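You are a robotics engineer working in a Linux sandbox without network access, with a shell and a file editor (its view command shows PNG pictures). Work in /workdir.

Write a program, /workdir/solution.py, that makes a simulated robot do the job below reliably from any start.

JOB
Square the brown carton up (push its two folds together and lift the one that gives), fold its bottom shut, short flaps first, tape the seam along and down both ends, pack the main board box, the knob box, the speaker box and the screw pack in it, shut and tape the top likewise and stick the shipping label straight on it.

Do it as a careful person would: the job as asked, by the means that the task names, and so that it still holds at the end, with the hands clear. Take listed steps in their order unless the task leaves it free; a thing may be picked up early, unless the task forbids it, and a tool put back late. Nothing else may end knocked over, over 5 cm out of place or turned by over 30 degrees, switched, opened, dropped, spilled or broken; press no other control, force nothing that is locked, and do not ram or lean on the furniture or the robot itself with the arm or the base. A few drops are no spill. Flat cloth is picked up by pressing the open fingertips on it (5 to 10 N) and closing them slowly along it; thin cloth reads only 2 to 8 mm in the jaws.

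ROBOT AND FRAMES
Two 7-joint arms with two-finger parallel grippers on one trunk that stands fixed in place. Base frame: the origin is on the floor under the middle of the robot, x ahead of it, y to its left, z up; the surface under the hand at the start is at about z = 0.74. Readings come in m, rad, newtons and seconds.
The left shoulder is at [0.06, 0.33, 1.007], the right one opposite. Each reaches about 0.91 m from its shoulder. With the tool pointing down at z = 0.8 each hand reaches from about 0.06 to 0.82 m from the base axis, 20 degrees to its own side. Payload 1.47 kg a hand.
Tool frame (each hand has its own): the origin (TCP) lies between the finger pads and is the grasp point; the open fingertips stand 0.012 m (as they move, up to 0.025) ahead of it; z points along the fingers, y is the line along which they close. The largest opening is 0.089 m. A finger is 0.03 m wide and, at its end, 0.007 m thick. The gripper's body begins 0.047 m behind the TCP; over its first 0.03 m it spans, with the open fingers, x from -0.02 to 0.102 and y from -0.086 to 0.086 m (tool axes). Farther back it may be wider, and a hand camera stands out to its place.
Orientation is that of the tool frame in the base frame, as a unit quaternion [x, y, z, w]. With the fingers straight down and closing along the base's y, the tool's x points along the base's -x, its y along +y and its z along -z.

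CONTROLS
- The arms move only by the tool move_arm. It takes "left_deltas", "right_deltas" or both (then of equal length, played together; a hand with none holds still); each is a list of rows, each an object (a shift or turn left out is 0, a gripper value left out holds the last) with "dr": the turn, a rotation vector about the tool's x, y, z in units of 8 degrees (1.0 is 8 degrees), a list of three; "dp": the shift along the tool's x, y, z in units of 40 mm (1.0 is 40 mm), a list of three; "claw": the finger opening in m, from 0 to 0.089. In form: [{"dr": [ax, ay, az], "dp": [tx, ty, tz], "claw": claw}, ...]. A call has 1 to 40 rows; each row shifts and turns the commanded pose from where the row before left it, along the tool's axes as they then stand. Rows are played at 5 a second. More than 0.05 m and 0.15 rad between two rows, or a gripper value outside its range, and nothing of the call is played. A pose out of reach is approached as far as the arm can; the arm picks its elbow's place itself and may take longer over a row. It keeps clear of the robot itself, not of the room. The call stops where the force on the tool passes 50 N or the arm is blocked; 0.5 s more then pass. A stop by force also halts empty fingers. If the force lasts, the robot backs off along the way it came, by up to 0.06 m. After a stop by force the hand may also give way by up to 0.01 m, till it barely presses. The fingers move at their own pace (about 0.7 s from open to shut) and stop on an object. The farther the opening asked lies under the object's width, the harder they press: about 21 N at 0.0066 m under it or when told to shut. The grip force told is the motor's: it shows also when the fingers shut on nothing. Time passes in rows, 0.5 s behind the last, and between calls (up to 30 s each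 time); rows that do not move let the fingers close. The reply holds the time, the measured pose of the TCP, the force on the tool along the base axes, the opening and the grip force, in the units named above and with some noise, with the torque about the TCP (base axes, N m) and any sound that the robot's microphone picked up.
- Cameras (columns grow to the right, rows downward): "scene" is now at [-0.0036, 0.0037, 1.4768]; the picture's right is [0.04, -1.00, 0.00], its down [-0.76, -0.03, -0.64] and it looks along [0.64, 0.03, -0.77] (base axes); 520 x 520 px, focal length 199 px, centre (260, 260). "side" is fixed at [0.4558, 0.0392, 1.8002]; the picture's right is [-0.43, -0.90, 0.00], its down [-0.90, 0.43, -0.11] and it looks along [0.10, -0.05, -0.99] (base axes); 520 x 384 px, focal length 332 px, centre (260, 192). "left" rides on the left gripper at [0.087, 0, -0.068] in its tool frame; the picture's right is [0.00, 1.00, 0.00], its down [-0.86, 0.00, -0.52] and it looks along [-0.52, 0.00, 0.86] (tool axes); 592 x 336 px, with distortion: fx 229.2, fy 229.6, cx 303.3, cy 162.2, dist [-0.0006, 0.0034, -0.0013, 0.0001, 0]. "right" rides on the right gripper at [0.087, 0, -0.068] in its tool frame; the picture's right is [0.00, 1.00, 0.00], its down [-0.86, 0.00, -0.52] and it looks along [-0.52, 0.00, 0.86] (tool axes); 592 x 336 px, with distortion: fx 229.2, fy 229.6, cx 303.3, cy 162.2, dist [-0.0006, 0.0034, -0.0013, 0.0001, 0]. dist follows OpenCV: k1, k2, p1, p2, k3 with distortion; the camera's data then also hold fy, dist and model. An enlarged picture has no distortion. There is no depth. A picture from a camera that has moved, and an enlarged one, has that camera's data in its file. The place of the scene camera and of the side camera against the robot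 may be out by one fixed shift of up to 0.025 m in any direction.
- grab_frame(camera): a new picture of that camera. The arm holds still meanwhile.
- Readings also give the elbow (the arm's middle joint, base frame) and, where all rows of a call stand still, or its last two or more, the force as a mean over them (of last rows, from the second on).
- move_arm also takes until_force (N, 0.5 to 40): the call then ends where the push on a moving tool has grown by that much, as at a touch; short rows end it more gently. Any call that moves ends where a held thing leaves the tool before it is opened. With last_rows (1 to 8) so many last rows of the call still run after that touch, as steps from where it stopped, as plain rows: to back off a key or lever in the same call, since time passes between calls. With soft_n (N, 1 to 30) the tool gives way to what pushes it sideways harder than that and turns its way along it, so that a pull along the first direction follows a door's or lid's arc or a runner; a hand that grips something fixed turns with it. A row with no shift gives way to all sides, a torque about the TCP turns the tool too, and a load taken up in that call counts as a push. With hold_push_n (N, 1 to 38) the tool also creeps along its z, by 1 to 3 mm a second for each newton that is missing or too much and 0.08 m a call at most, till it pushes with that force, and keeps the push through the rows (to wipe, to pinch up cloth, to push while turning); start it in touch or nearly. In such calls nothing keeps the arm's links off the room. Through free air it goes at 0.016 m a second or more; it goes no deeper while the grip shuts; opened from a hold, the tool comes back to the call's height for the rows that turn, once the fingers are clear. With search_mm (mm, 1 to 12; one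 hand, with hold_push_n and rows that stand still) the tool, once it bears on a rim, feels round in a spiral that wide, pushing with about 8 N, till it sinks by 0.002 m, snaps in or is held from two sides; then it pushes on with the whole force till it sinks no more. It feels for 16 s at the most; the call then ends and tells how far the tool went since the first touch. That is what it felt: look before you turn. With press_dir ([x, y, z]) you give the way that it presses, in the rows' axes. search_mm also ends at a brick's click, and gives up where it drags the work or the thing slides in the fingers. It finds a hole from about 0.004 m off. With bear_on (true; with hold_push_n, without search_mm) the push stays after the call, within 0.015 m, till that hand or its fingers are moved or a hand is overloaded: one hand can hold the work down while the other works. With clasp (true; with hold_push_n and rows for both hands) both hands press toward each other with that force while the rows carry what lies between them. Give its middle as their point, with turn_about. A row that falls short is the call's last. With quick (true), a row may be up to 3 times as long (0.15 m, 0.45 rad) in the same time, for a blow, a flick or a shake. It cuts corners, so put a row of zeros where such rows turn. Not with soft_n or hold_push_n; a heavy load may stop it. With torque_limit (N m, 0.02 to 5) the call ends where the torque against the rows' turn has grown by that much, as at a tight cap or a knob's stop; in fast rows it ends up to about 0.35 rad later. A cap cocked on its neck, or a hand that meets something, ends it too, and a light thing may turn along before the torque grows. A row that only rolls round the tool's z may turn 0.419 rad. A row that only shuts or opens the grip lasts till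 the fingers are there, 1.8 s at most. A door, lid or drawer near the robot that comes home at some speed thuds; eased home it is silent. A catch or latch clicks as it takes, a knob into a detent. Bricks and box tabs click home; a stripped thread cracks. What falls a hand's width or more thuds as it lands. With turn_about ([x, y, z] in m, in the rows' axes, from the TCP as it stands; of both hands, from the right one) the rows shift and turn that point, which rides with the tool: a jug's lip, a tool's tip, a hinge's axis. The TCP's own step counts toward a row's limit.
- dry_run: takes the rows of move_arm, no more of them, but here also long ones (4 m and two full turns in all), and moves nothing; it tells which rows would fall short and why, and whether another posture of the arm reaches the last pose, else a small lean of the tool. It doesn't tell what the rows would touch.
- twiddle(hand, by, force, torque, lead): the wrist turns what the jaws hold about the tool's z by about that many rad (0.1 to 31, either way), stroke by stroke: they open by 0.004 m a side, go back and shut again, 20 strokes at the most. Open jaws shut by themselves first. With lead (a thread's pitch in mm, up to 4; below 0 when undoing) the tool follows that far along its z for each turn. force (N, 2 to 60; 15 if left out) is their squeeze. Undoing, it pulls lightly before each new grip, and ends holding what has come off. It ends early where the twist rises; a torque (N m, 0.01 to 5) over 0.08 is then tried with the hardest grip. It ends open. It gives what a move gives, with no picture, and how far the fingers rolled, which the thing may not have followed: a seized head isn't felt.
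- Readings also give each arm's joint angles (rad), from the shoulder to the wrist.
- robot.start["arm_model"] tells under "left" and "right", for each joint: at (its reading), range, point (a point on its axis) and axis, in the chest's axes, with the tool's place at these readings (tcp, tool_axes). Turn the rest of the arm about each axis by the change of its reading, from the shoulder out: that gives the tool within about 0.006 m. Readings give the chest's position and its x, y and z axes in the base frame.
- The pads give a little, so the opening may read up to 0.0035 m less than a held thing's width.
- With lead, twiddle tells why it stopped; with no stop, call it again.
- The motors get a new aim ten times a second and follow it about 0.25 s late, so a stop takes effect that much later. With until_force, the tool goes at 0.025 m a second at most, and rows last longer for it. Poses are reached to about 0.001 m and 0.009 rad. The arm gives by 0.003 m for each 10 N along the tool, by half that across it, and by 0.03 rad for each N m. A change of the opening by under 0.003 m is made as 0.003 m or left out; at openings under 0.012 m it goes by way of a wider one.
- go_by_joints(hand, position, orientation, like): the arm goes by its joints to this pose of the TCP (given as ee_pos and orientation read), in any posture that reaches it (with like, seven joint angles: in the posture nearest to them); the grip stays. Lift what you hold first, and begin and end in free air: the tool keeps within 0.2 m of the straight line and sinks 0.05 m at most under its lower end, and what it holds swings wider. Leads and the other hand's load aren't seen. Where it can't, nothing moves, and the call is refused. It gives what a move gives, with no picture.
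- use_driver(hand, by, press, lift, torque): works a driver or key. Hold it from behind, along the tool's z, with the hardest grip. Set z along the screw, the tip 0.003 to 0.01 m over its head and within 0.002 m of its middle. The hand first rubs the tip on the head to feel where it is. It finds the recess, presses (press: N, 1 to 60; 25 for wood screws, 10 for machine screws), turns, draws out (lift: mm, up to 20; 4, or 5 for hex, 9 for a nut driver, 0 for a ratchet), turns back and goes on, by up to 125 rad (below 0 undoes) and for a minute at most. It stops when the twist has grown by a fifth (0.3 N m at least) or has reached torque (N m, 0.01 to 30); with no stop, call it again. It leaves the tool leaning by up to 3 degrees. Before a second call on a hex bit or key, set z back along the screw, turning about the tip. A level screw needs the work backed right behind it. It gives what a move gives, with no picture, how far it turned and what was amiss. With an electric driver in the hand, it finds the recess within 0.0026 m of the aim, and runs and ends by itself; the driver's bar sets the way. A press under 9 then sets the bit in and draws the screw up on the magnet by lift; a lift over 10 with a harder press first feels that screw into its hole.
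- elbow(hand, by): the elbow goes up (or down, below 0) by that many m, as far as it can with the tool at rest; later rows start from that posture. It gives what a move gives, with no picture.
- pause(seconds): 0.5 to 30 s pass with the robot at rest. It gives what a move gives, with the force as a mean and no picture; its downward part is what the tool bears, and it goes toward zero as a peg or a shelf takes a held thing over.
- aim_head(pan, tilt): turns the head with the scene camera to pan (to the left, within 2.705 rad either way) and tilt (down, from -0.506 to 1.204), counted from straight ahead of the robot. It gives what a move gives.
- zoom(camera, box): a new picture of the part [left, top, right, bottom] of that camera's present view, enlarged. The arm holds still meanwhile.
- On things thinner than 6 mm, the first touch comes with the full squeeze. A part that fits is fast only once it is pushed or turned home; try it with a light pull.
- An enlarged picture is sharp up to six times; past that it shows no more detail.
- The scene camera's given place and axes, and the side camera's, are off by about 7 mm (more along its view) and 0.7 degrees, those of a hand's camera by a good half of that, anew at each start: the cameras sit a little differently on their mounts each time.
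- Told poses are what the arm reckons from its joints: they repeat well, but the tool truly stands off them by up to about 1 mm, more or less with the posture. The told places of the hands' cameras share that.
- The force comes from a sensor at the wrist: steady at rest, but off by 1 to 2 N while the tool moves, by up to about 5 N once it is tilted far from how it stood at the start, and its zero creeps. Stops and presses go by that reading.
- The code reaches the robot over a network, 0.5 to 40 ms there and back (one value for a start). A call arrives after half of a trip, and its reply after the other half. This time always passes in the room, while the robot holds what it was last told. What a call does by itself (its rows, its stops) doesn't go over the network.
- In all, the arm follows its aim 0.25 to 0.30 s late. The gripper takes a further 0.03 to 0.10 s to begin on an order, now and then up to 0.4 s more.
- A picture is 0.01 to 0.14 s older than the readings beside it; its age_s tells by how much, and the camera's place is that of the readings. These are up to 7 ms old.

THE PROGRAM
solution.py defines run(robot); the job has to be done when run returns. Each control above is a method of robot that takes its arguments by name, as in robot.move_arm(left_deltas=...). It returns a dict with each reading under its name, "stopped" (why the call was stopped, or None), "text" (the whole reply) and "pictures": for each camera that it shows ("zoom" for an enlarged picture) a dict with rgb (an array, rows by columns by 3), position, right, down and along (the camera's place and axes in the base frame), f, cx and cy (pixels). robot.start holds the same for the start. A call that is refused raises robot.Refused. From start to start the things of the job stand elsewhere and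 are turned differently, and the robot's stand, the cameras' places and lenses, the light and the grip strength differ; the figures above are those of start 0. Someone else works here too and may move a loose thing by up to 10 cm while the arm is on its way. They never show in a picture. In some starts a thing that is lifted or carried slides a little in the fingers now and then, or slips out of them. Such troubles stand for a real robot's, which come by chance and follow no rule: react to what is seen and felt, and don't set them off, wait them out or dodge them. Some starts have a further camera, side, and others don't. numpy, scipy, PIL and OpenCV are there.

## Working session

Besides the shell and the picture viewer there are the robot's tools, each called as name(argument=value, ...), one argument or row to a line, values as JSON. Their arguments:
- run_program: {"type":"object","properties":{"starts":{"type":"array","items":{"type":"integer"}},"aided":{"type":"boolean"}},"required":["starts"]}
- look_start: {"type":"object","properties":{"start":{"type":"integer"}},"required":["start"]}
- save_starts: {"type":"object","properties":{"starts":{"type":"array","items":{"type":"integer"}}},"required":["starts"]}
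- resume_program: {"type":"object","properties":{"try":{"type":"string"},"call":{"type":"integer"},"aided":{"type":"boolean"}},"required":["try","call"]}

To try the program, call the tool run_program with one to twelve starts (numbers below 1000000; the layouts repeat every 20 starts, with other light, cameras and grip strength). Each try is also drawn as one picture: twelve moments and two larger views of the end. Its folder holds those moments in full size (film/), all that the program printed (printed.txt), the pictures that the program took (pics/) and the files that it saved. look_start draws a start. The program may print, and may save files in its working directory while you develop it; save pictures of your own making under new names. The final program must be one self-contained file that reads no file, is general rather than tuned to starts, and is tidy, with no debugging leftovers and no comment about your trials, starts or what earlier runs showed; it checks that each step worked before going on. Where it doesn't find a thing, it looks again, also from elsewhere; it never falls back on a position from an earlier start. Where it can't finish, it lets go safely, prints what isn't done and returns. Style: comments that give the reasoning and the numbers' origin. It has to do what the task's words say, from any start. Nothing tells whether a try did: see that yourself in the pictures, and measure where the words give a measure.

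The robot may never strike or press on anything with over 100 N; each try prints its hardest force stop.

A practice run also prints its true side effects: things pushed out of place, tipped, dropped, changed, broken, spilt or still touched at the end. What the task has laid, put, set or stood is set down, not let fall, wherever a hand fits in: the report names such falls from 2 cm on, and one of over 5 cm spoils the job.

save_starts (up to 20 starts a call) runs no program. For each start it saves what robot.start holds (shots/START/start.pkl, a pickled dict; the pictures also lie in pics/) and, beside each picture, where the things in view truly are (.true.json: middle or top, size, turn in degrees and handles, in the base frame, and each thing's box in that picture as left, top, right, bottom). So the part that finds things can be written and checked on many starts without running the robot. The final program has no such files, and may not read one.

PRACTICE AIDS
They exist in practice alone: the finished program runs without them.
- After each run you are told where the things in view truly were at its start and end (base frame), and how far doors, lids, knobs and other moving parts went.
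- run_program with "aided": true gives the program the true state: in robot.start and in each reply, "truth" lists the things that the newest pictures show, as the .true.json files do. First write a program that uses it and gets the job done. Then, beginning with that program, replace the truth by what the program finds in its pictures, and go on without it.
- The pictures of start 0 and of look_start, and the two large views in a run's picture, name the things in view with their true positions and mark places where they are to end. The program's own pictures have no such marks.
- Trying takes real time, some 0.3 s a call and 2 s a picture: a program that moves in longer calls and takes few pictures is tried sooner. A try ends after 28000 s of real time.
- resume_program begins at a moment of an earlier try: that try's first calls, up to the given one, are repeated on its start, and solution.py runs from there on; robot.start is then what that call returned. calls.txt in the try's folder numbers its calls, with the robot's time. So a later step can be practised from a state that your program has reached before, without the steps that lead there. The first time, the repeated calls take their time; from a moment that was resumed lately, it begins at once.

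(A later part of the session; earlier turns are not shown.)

```bash
cd /workdir; sed -n 440,480p runs/071_start111/calls.txt | tr '\n' ';'; ls runs/071_start111/pics | grep png | tail -22 | tr '\n' ' '; cat dev/mont.py | head -20; P=runs/071_start111/pics; python3 dev/mont.py 3 0.8 $(ls $P/*.png | tail -18 | head -9)
```

```text
440 919.0 s move_arm;441 923.1 s move_arm;442 925.2 s move_arm;443 930.8 s move_arm;444 937.3 s pause;445 939.8 s move_arm;446 941.1 s move_arm;447 944.4 s move_arm;448 944.4 s zoom;449 944.5 s zoom;450 950.4 s go_by_joints;451 950.4 s zoom;452 952.2 s move_arm;453 954.7 s move_arm;454 957.4 s move_arm;455 957.4 s zoom;456 962.1 s go_by_joints;457 963.9 s move_arm;458 965.2 s move_arm;459 966.2 s pause;460 966.2 s zoom;461 967.7 s move_arm;462 970.7 s move_arm;463 972.0 s move_arm;464 974.1 s move_arm;465 978.3 s move_arm;466 979.7 s move_arm;467 980.4 s move_arm;468 981.1 s move_arm;469 982.9 s move_arm;470 988.5 s move_arm;471 989.8 s move_arm;472 990.7 s move_arm;473 992.2 s move_arm;474 995.4 s move_arm;475 996.1 s move_arm;476 996.9 s move_arm;477 996.9 s zoom;478 997.6 s zoom;479 1005.7 s zoom;480 1016.3 s move_arm;481_zoom.png 482_zoom.png 486_zoom.png 495_zoom.png 496_zoom.png 498_zoom.png 502_zoom.png 508_zoom.png 525_zoom.png 526_zoom.png 527_zoom.png 532_zoom.png 534_zoom.png 540_zoom.png 541_zoom.png 545_zoom.png 551_zoom.png 552_zoom.png 556_zoom.png 562_zoom.png 563_zoom.png 568_zoom.png import sys, glob
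from PIL import Image, ImageDraw
# usage: mont.py cols scale files...
cols=int(sys.argv[1]); sc=float(sys.argv[2]); fs=sys.argv[3:]
ims=[Image.open(f).convert('RGB') for f in fs]
ims=[im.resize((int(im.width*sc),int(im.height*sc)),Image.LANCZOS) for im in ims]
w=max(i.width for i in ims); h=max(i.height for i in ims)
M=Image.new('RGB',(w*cols,h*((len(ims)+cols-1)//cols)))
for i,(im,f) in enumerate(zip(ims,fs)):
    ImageDraw.Draw(im).text((3,3),'/'.join(f.split('/')[-3:]).replace('/pics','').replace('.png',''),fill=(255,255,0))
    M.paste(im,((i%cols)*w,(i//cols)*h))
M.save('/tmp/m.png')
```

View /tmp/m.png

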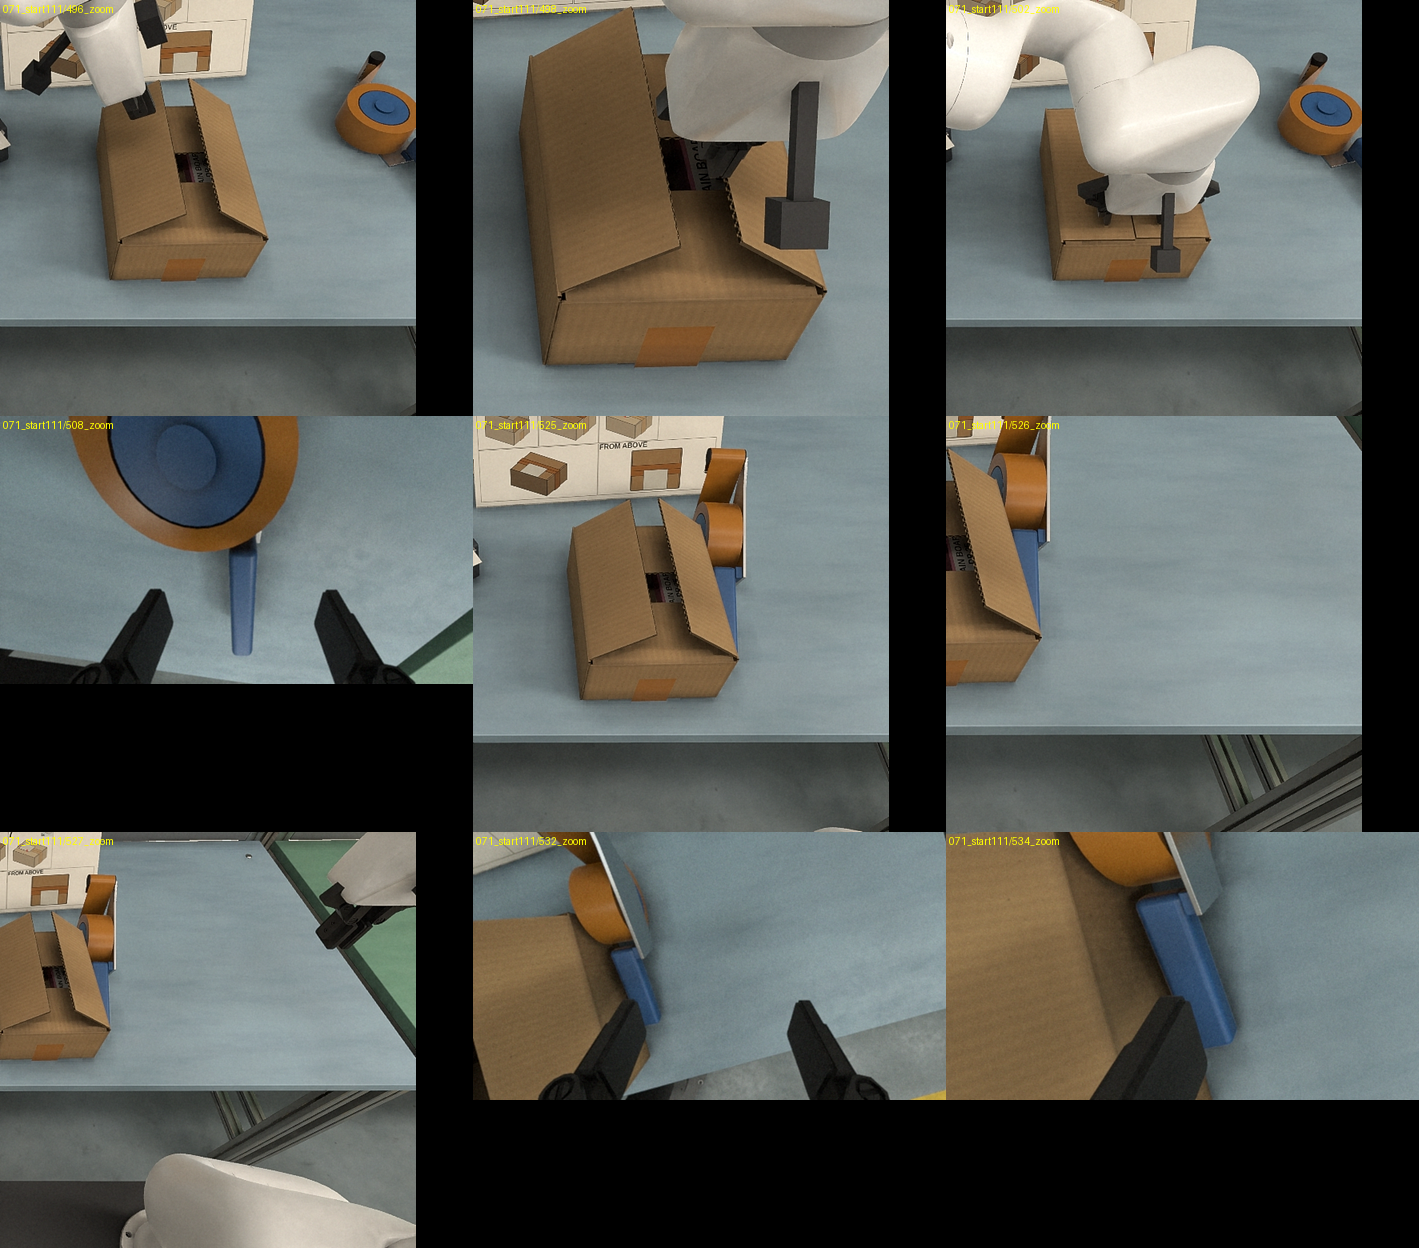

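```bash
cd /workdir; python3 dev/mont.py 4 0.75 $(for s in 105 108 109 110 112 113 115 100 103 107 114; do ls runs/071_start$s/pics/*.png | tail -2 | head -1; done)
```

```text
(no output)
```

View /tmp/m.png

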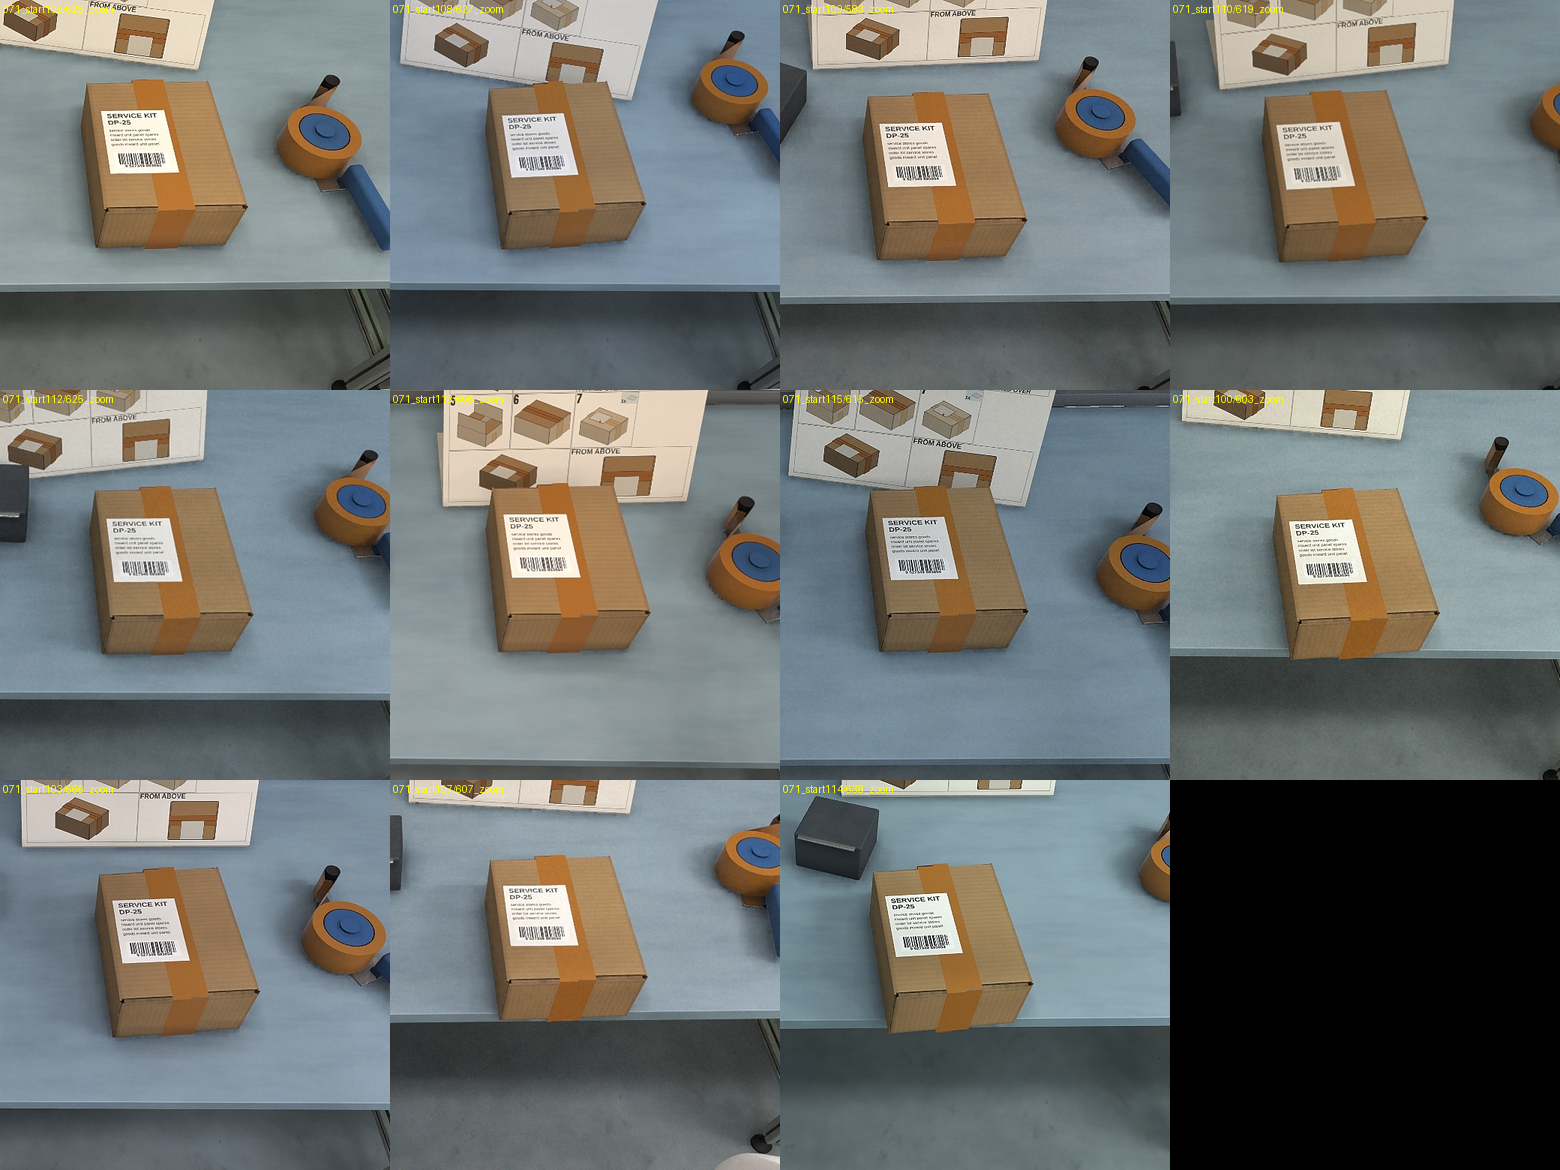

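```bash
cd /workdir/src; cat drops.py x2.py; sed -n 110,135p p3.py
```

```text
# dev: drop the gun at chosen moments of the carry and recover it
def gun_truth(job):
    t = _Log.truth.get('blue tape gun'); return t and (t['centre'], t['yaw'], t.get('tilt'))
def attempt(job, step):
    for _ in range(3):
        try:
            step(); return True
        except (Stuck, job.bot.robot.Refused) as trouble:
            print('TROUBLE call', _Log.n, trouble, '/'.join(f.name for f in traceback.extract_tb(sys.exc_info()[2])), gun_truth(job))
            job.let_go()
def drop(job, k, share):
    bot, scene = job.bot, job.scene
    rim = job.see_carton(); scene.locate('gun')
    def tool(m, z, lean): return taping(rim, m, z, lean).then(GUN_GRASP)
    job.take('right', 'gun', GUN_GRASP, HANDLE)
    low, far = -0.062, 9
    way = [bot.pose('right'), tool(-0.1, 0.045 - job.height, 57).shifted(-0.27 * rim.h), tool(-0.125, low, far).shifted(-0.2 * rim.h), tool(-0.142, low, far).shifted(-0.14 * rim.h), tool(-0.142, low, far)]
    end = line(way[k], way[k + 1], 10)[int(share * 10) - 1]
    bot.move(right=way[1:k + 1] + [end])
    bot.held.pop('right'); bot.lost['gun'] = bot.pose('right').then(GUN_GRASP.inverse())
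    bot.grip('right', 0.06); bot.call('pause', seconds=1); bot.sync('right'); bot.leave(right=-0.05 * bot.pose('right').R[:, 2])
    job.let_go()
def drops(job, cases):
    for k, share in cases:
        save_job(job, 'job%02d.pkl' % (50 + cases.index((k, share)))); print('#%d drop' % (50 + cases.index((k, share))), k, share, 'call', _Log.n)
        if not attempt(job, lambda: drop(job, k, share)): return
        save_job(job, 'job%02d.pkl' % (70 + cases.index((k, share)))); print('#%d fell' % (70 + cases.index((k, share))), 'call', _Log.n, gun_truth(job))
        if not attempt(job, lambda: job.put_gun(job.gun_home)): return
        print('RECOVERED', gun_truth(job))
def slid(job, turn, sunk):
    bot, scene = job.bot, job.scene
    scene.locate('gun')
    g = placing((0, 0, 0.024), vec(-0.04, 0, 0.014 + sunk), rot(Y, turn) @ GUN_GRASP.R)
    job.take('right', 'gun', g, HANDLE)
    bot.held['right'] = bot.held['right']._replace(grasp=GUN_GRASP)
    print('slid?', scene.gun_has_slid(), moved_by(g.inverse().then(bot.held['right'].grasp)))
    job.put_gun(job.gun_home)
def peel(job, pitch, depth, dz, rise=0.3, step=0.006, opening=0.025):
    bot, scene = job.bot, job.scene
    scene.locate('label', turn=30); scene.overlook('left', scene.spots['label'])
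    scene.look('label', LABEL, scene.spots['label'], 0.03, 'left', 10)
    label = scene.spots['label'].pose
    edge, ahead = label.carries((-0.057, 0, 0.075)), label.R[:, 0]
    P = lambda x, z: label_pinch(edge + ahead * x + Z * z, ahead, pitch)
    before, pinch = P(-0.02, 0.012 * pitch / 25), P(depth, dz)
    print('strain', bot.plan('left', [before.backed(0.03).raised(0.08), before, pinch, P(-0.1, 0.02), P(-0.1, 0.15)])[1][:3])
    bot.reach('left', before.backed(0.03).raised(0.08), before, pinch, P(-0.1, 0.02), P(-0.1, 0.15))
    bot.move(left=before, step=0.02, claw=opening, rest=2)
    scene.view('left', edge + box(0.04, 0.06, 0.03))
    bot.move(left=pinch, step=0.006, rest=3); f0 = bot.force('left')
    scene.view('left', edge + box(0.04, 0.06, 0.03))
    bot.grip('left', 0)
    def show(tag):
        scene.view('left', bot.pose('left').p + ahead * 0.04 + box(0.05, 0.06, 0.04)); t = _Log.truth.get('shipping label')
        c = t and label.inverse().carries(t['centre']) * 1000
        print(tag, _Log.n, 'w', bot.opening('left'), 'F', (label.R.T @ (bot.force('left') - f0)).round(1), 'tip', (label.inverse().carries(bot.pose('left').carries((0, 0, TIP))) * 1000).round(1), t and (c.round(1), t['tilt']))
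    show('shut')
    for d in (0.004, 0.008, 0.014, 0.022, 0.035, 0.06, 0.112):
        bot.move(left=P(depth - d, dz + min(d * rise, 0.023)), step=step, rest=2); show('%.3f' % d)
def droop(job, u):
    bot, scene = job.bot, job.scene
    scene.locate('gun')
    g = Pose(vec(u, 0, 0.038), GUN_GRASP.R)
    job.take('right', 'gun', g, HANDLE)
    bot.move(right=bot.aim['right'].raised(0.12), rest=5)
    bot.held['right'] = bot.held['right']._replace(grasp=GUN_GRASP)
    print('DROOP', u, 'slid?', scene.gun_has_slid(), gun_truth(job))
    job.let_go()
    print('LET GO', _Log.n, list(bot.held), gun_truth(job))
    attempt(job, lambda: job.put_gun(job.gun_home))
    print('BACK', _Log.n, gun_truth(job))
def retape(job):
    bot, scene = job.bot, job.scene
    move, follow, take, n = Bot.move, Scene.follow_gun, Job.take, {'bear': 0, 'look': 0}
    def failing(self, *a, **k):
        if 'right' in k and 'right' in self.held and isinstance(k['right'], Pose) and k.get('step') == 0.005 and k['right'].p[0] < 0.57:
            raise Stuck('forced abort')
        return move(self, *a, **k)
    Bot.move = failing
    try: job.tape()
    except Stuck as e:
        print('TROUBLE call', _Log.n, e); Bot.move = move; job.let_go()
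    print('AFTER ABORT', _Log.n, state(_Log.truth), gun_truth(job))
    def deep(self, hand, name, grasp, *a):
        take(self, hand, name, grasp.shifted(-0.009 * X), *a); bot.held[hand] = bot.held[hand]._replace(grasp=grasp)
    def late(self, most):
        n['look'] += 1
        if n['look'] > 1: follow(self, most)
    Job.take, Scene.follow_gun = deep, late
    attempt(job, job.tape)
    Job.take, Scene.follow_gun = take, follow

# ---- dev tail: state is pickled before every step; RESUME = (run dir, step number)
import types, sys, io
_m = types.ModuleType('sol'); _m.__dict__.update(globals()); sys.modules['sol'] = _m
for _c in (Pose, Spot, Solid, Shape, Rim, Arm, Bot, View, Scene, Job, Edges, Hold): _c.__module__ = 'sol'
def _known(robot): return dict(E1=FALLEN['gun'][2], E2=FALLEN['gun'][3], E3=FALLEN['gun'][4], robot=robot, FLAT=FLAT, TUBE=TUBE, GUN=GUN, FLIPPED=FLIPPED, LABEL=LABEL, LEAFLET=LEAFLET, **ITEMS)
def save_job(job, f):
    known = {id(v): k for k, v in _known(job.bot.robot).items()}
    for v in job.scene.whole.values(): v.colours = None
    job.bot.last = {k: v for k, v in job.bot.last.items() if k != 'pictures'}
    p = pickle.Pickler(open(f, 'wb')); p.persistent_id = lambda o: known.get(id(o)); p.dump((job, _Log.n, _Log.truth))
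def load_job(robot, f):
    u = pickle.Unpickler(open(f, 'rb')); u.persistent_load = lambda k: _known(robot)[k]
    old, _Log.n, _Log.truth = u.load(); [old.__dict__.setdefault(k, v) for k, v in dict(labelled=False, rolled=set(), bumps=Counter(), swivel=0).items()]
    return old
def run(robot):
    _Log.keep = KEEP; first = 0
    if RESUME:
        first = RESUME[1] if RESUME[1] < 50 else 99; job = load_job(robot, '/workdir/runs/%s/job%02d.pkl' % RESUME)
        try: exec(PATCH, dict(globals(), job=job, robot=robot))
        except Exception: print(traceback.format_exc())
    else:
        job = Job(robot)
    steps = job.steps(); done = 98
    try:
        for done, (what, step) in list(enumerate(steps))[first:LAST]:
            save_job(job, 'job%02d.pkl' % done)
            print('#%d %s: call %d t=%.0f cpu=%.0f' % (done, what, _Log.n, job.bot.last['clock'], time.process_time()))
            for _ in range(TRIES):
                try:
                    step(); break
                except Exception as trouble:
                    if not isinstance(trouble, (Stuck, robot.Refused)): print(traceback.format_exc())
                    fr = [f for f in traceback.extract_tb(sys.exc_info()[2])]
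                    print('TROUBLE call', _Log.n, trouble, '/'.join(f.name for f in fr))
                    if TRIES > 1: job.let_go(keep=('label',))
            else:
                print('GAVE UP'); break
        else:
            save_job(job, 'job%02d.pkl' % (done + 1))
    except Exception:
        print(traceback.format_exc())
    print('END call %d t=%.0f cpu=%.0f' % (_Log.n, job.bot.last['clock'], time.process_time()), state(_Log.truth))
                     np.vstack([box((0.115,), WALL / 2, (0, 0.0065)), box((-0.295,), WALL / 2, (0.007, 0.0135))])), 360)
TUBE = Shape(BROWN, (box(LONG - 0.004, END, (0, 2 * WIDE)), box(LONG, END - 0.008, (0.004, 2 * WIDE - 0.004))),
             give=LEANING)
STUCK_LABEL = Shape(PAPER, (box(0.057, 0.046, (UPRIGHT + 0.002,)),), ground=BROWN)


def standing(rim, shut=False):
    """The carton with its rim so high over the table."""
    flaps = () if shut else (box(LONG + 0.004, WIDE + 0.004, (rim + 0.004, rim + FLAP)),)
    walls = (box(LONG - 0.004, WIDE, (0.001, rim + 0.003 * shut)), box(LONG, WIDE - 0.004, (0.008, rim - 0.002)))
    return Shape(BROWN, walls, vague=flaps, give=SKEWED)


# ---------------------------------------------------------------- seeing

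def moved(pose, by):
    lean = np.array([[1, by[6], math.sin(by[7])], [0, 1, 0], [0, 0, math.cos(by[7])]]) if len(by) > 6 else np.eye(3)
    return Pose(pose.carries(by[:3]), pose.R @ Rotation.from_rotvec(by[3:6]).as_matrix() @ lean)


def spot_of(pose):
    return Spot(*pose.p[:2], math.degrees(math.atan2(pose.R[1, 0], pose.R[0, 0])))


def sample(image, uv):
    return cv2.remap(image, np.float32(uv - 0.5), None, cv2.INTER_LINEAR, borderMode=cv2.BORDER_REPLICATE)
```

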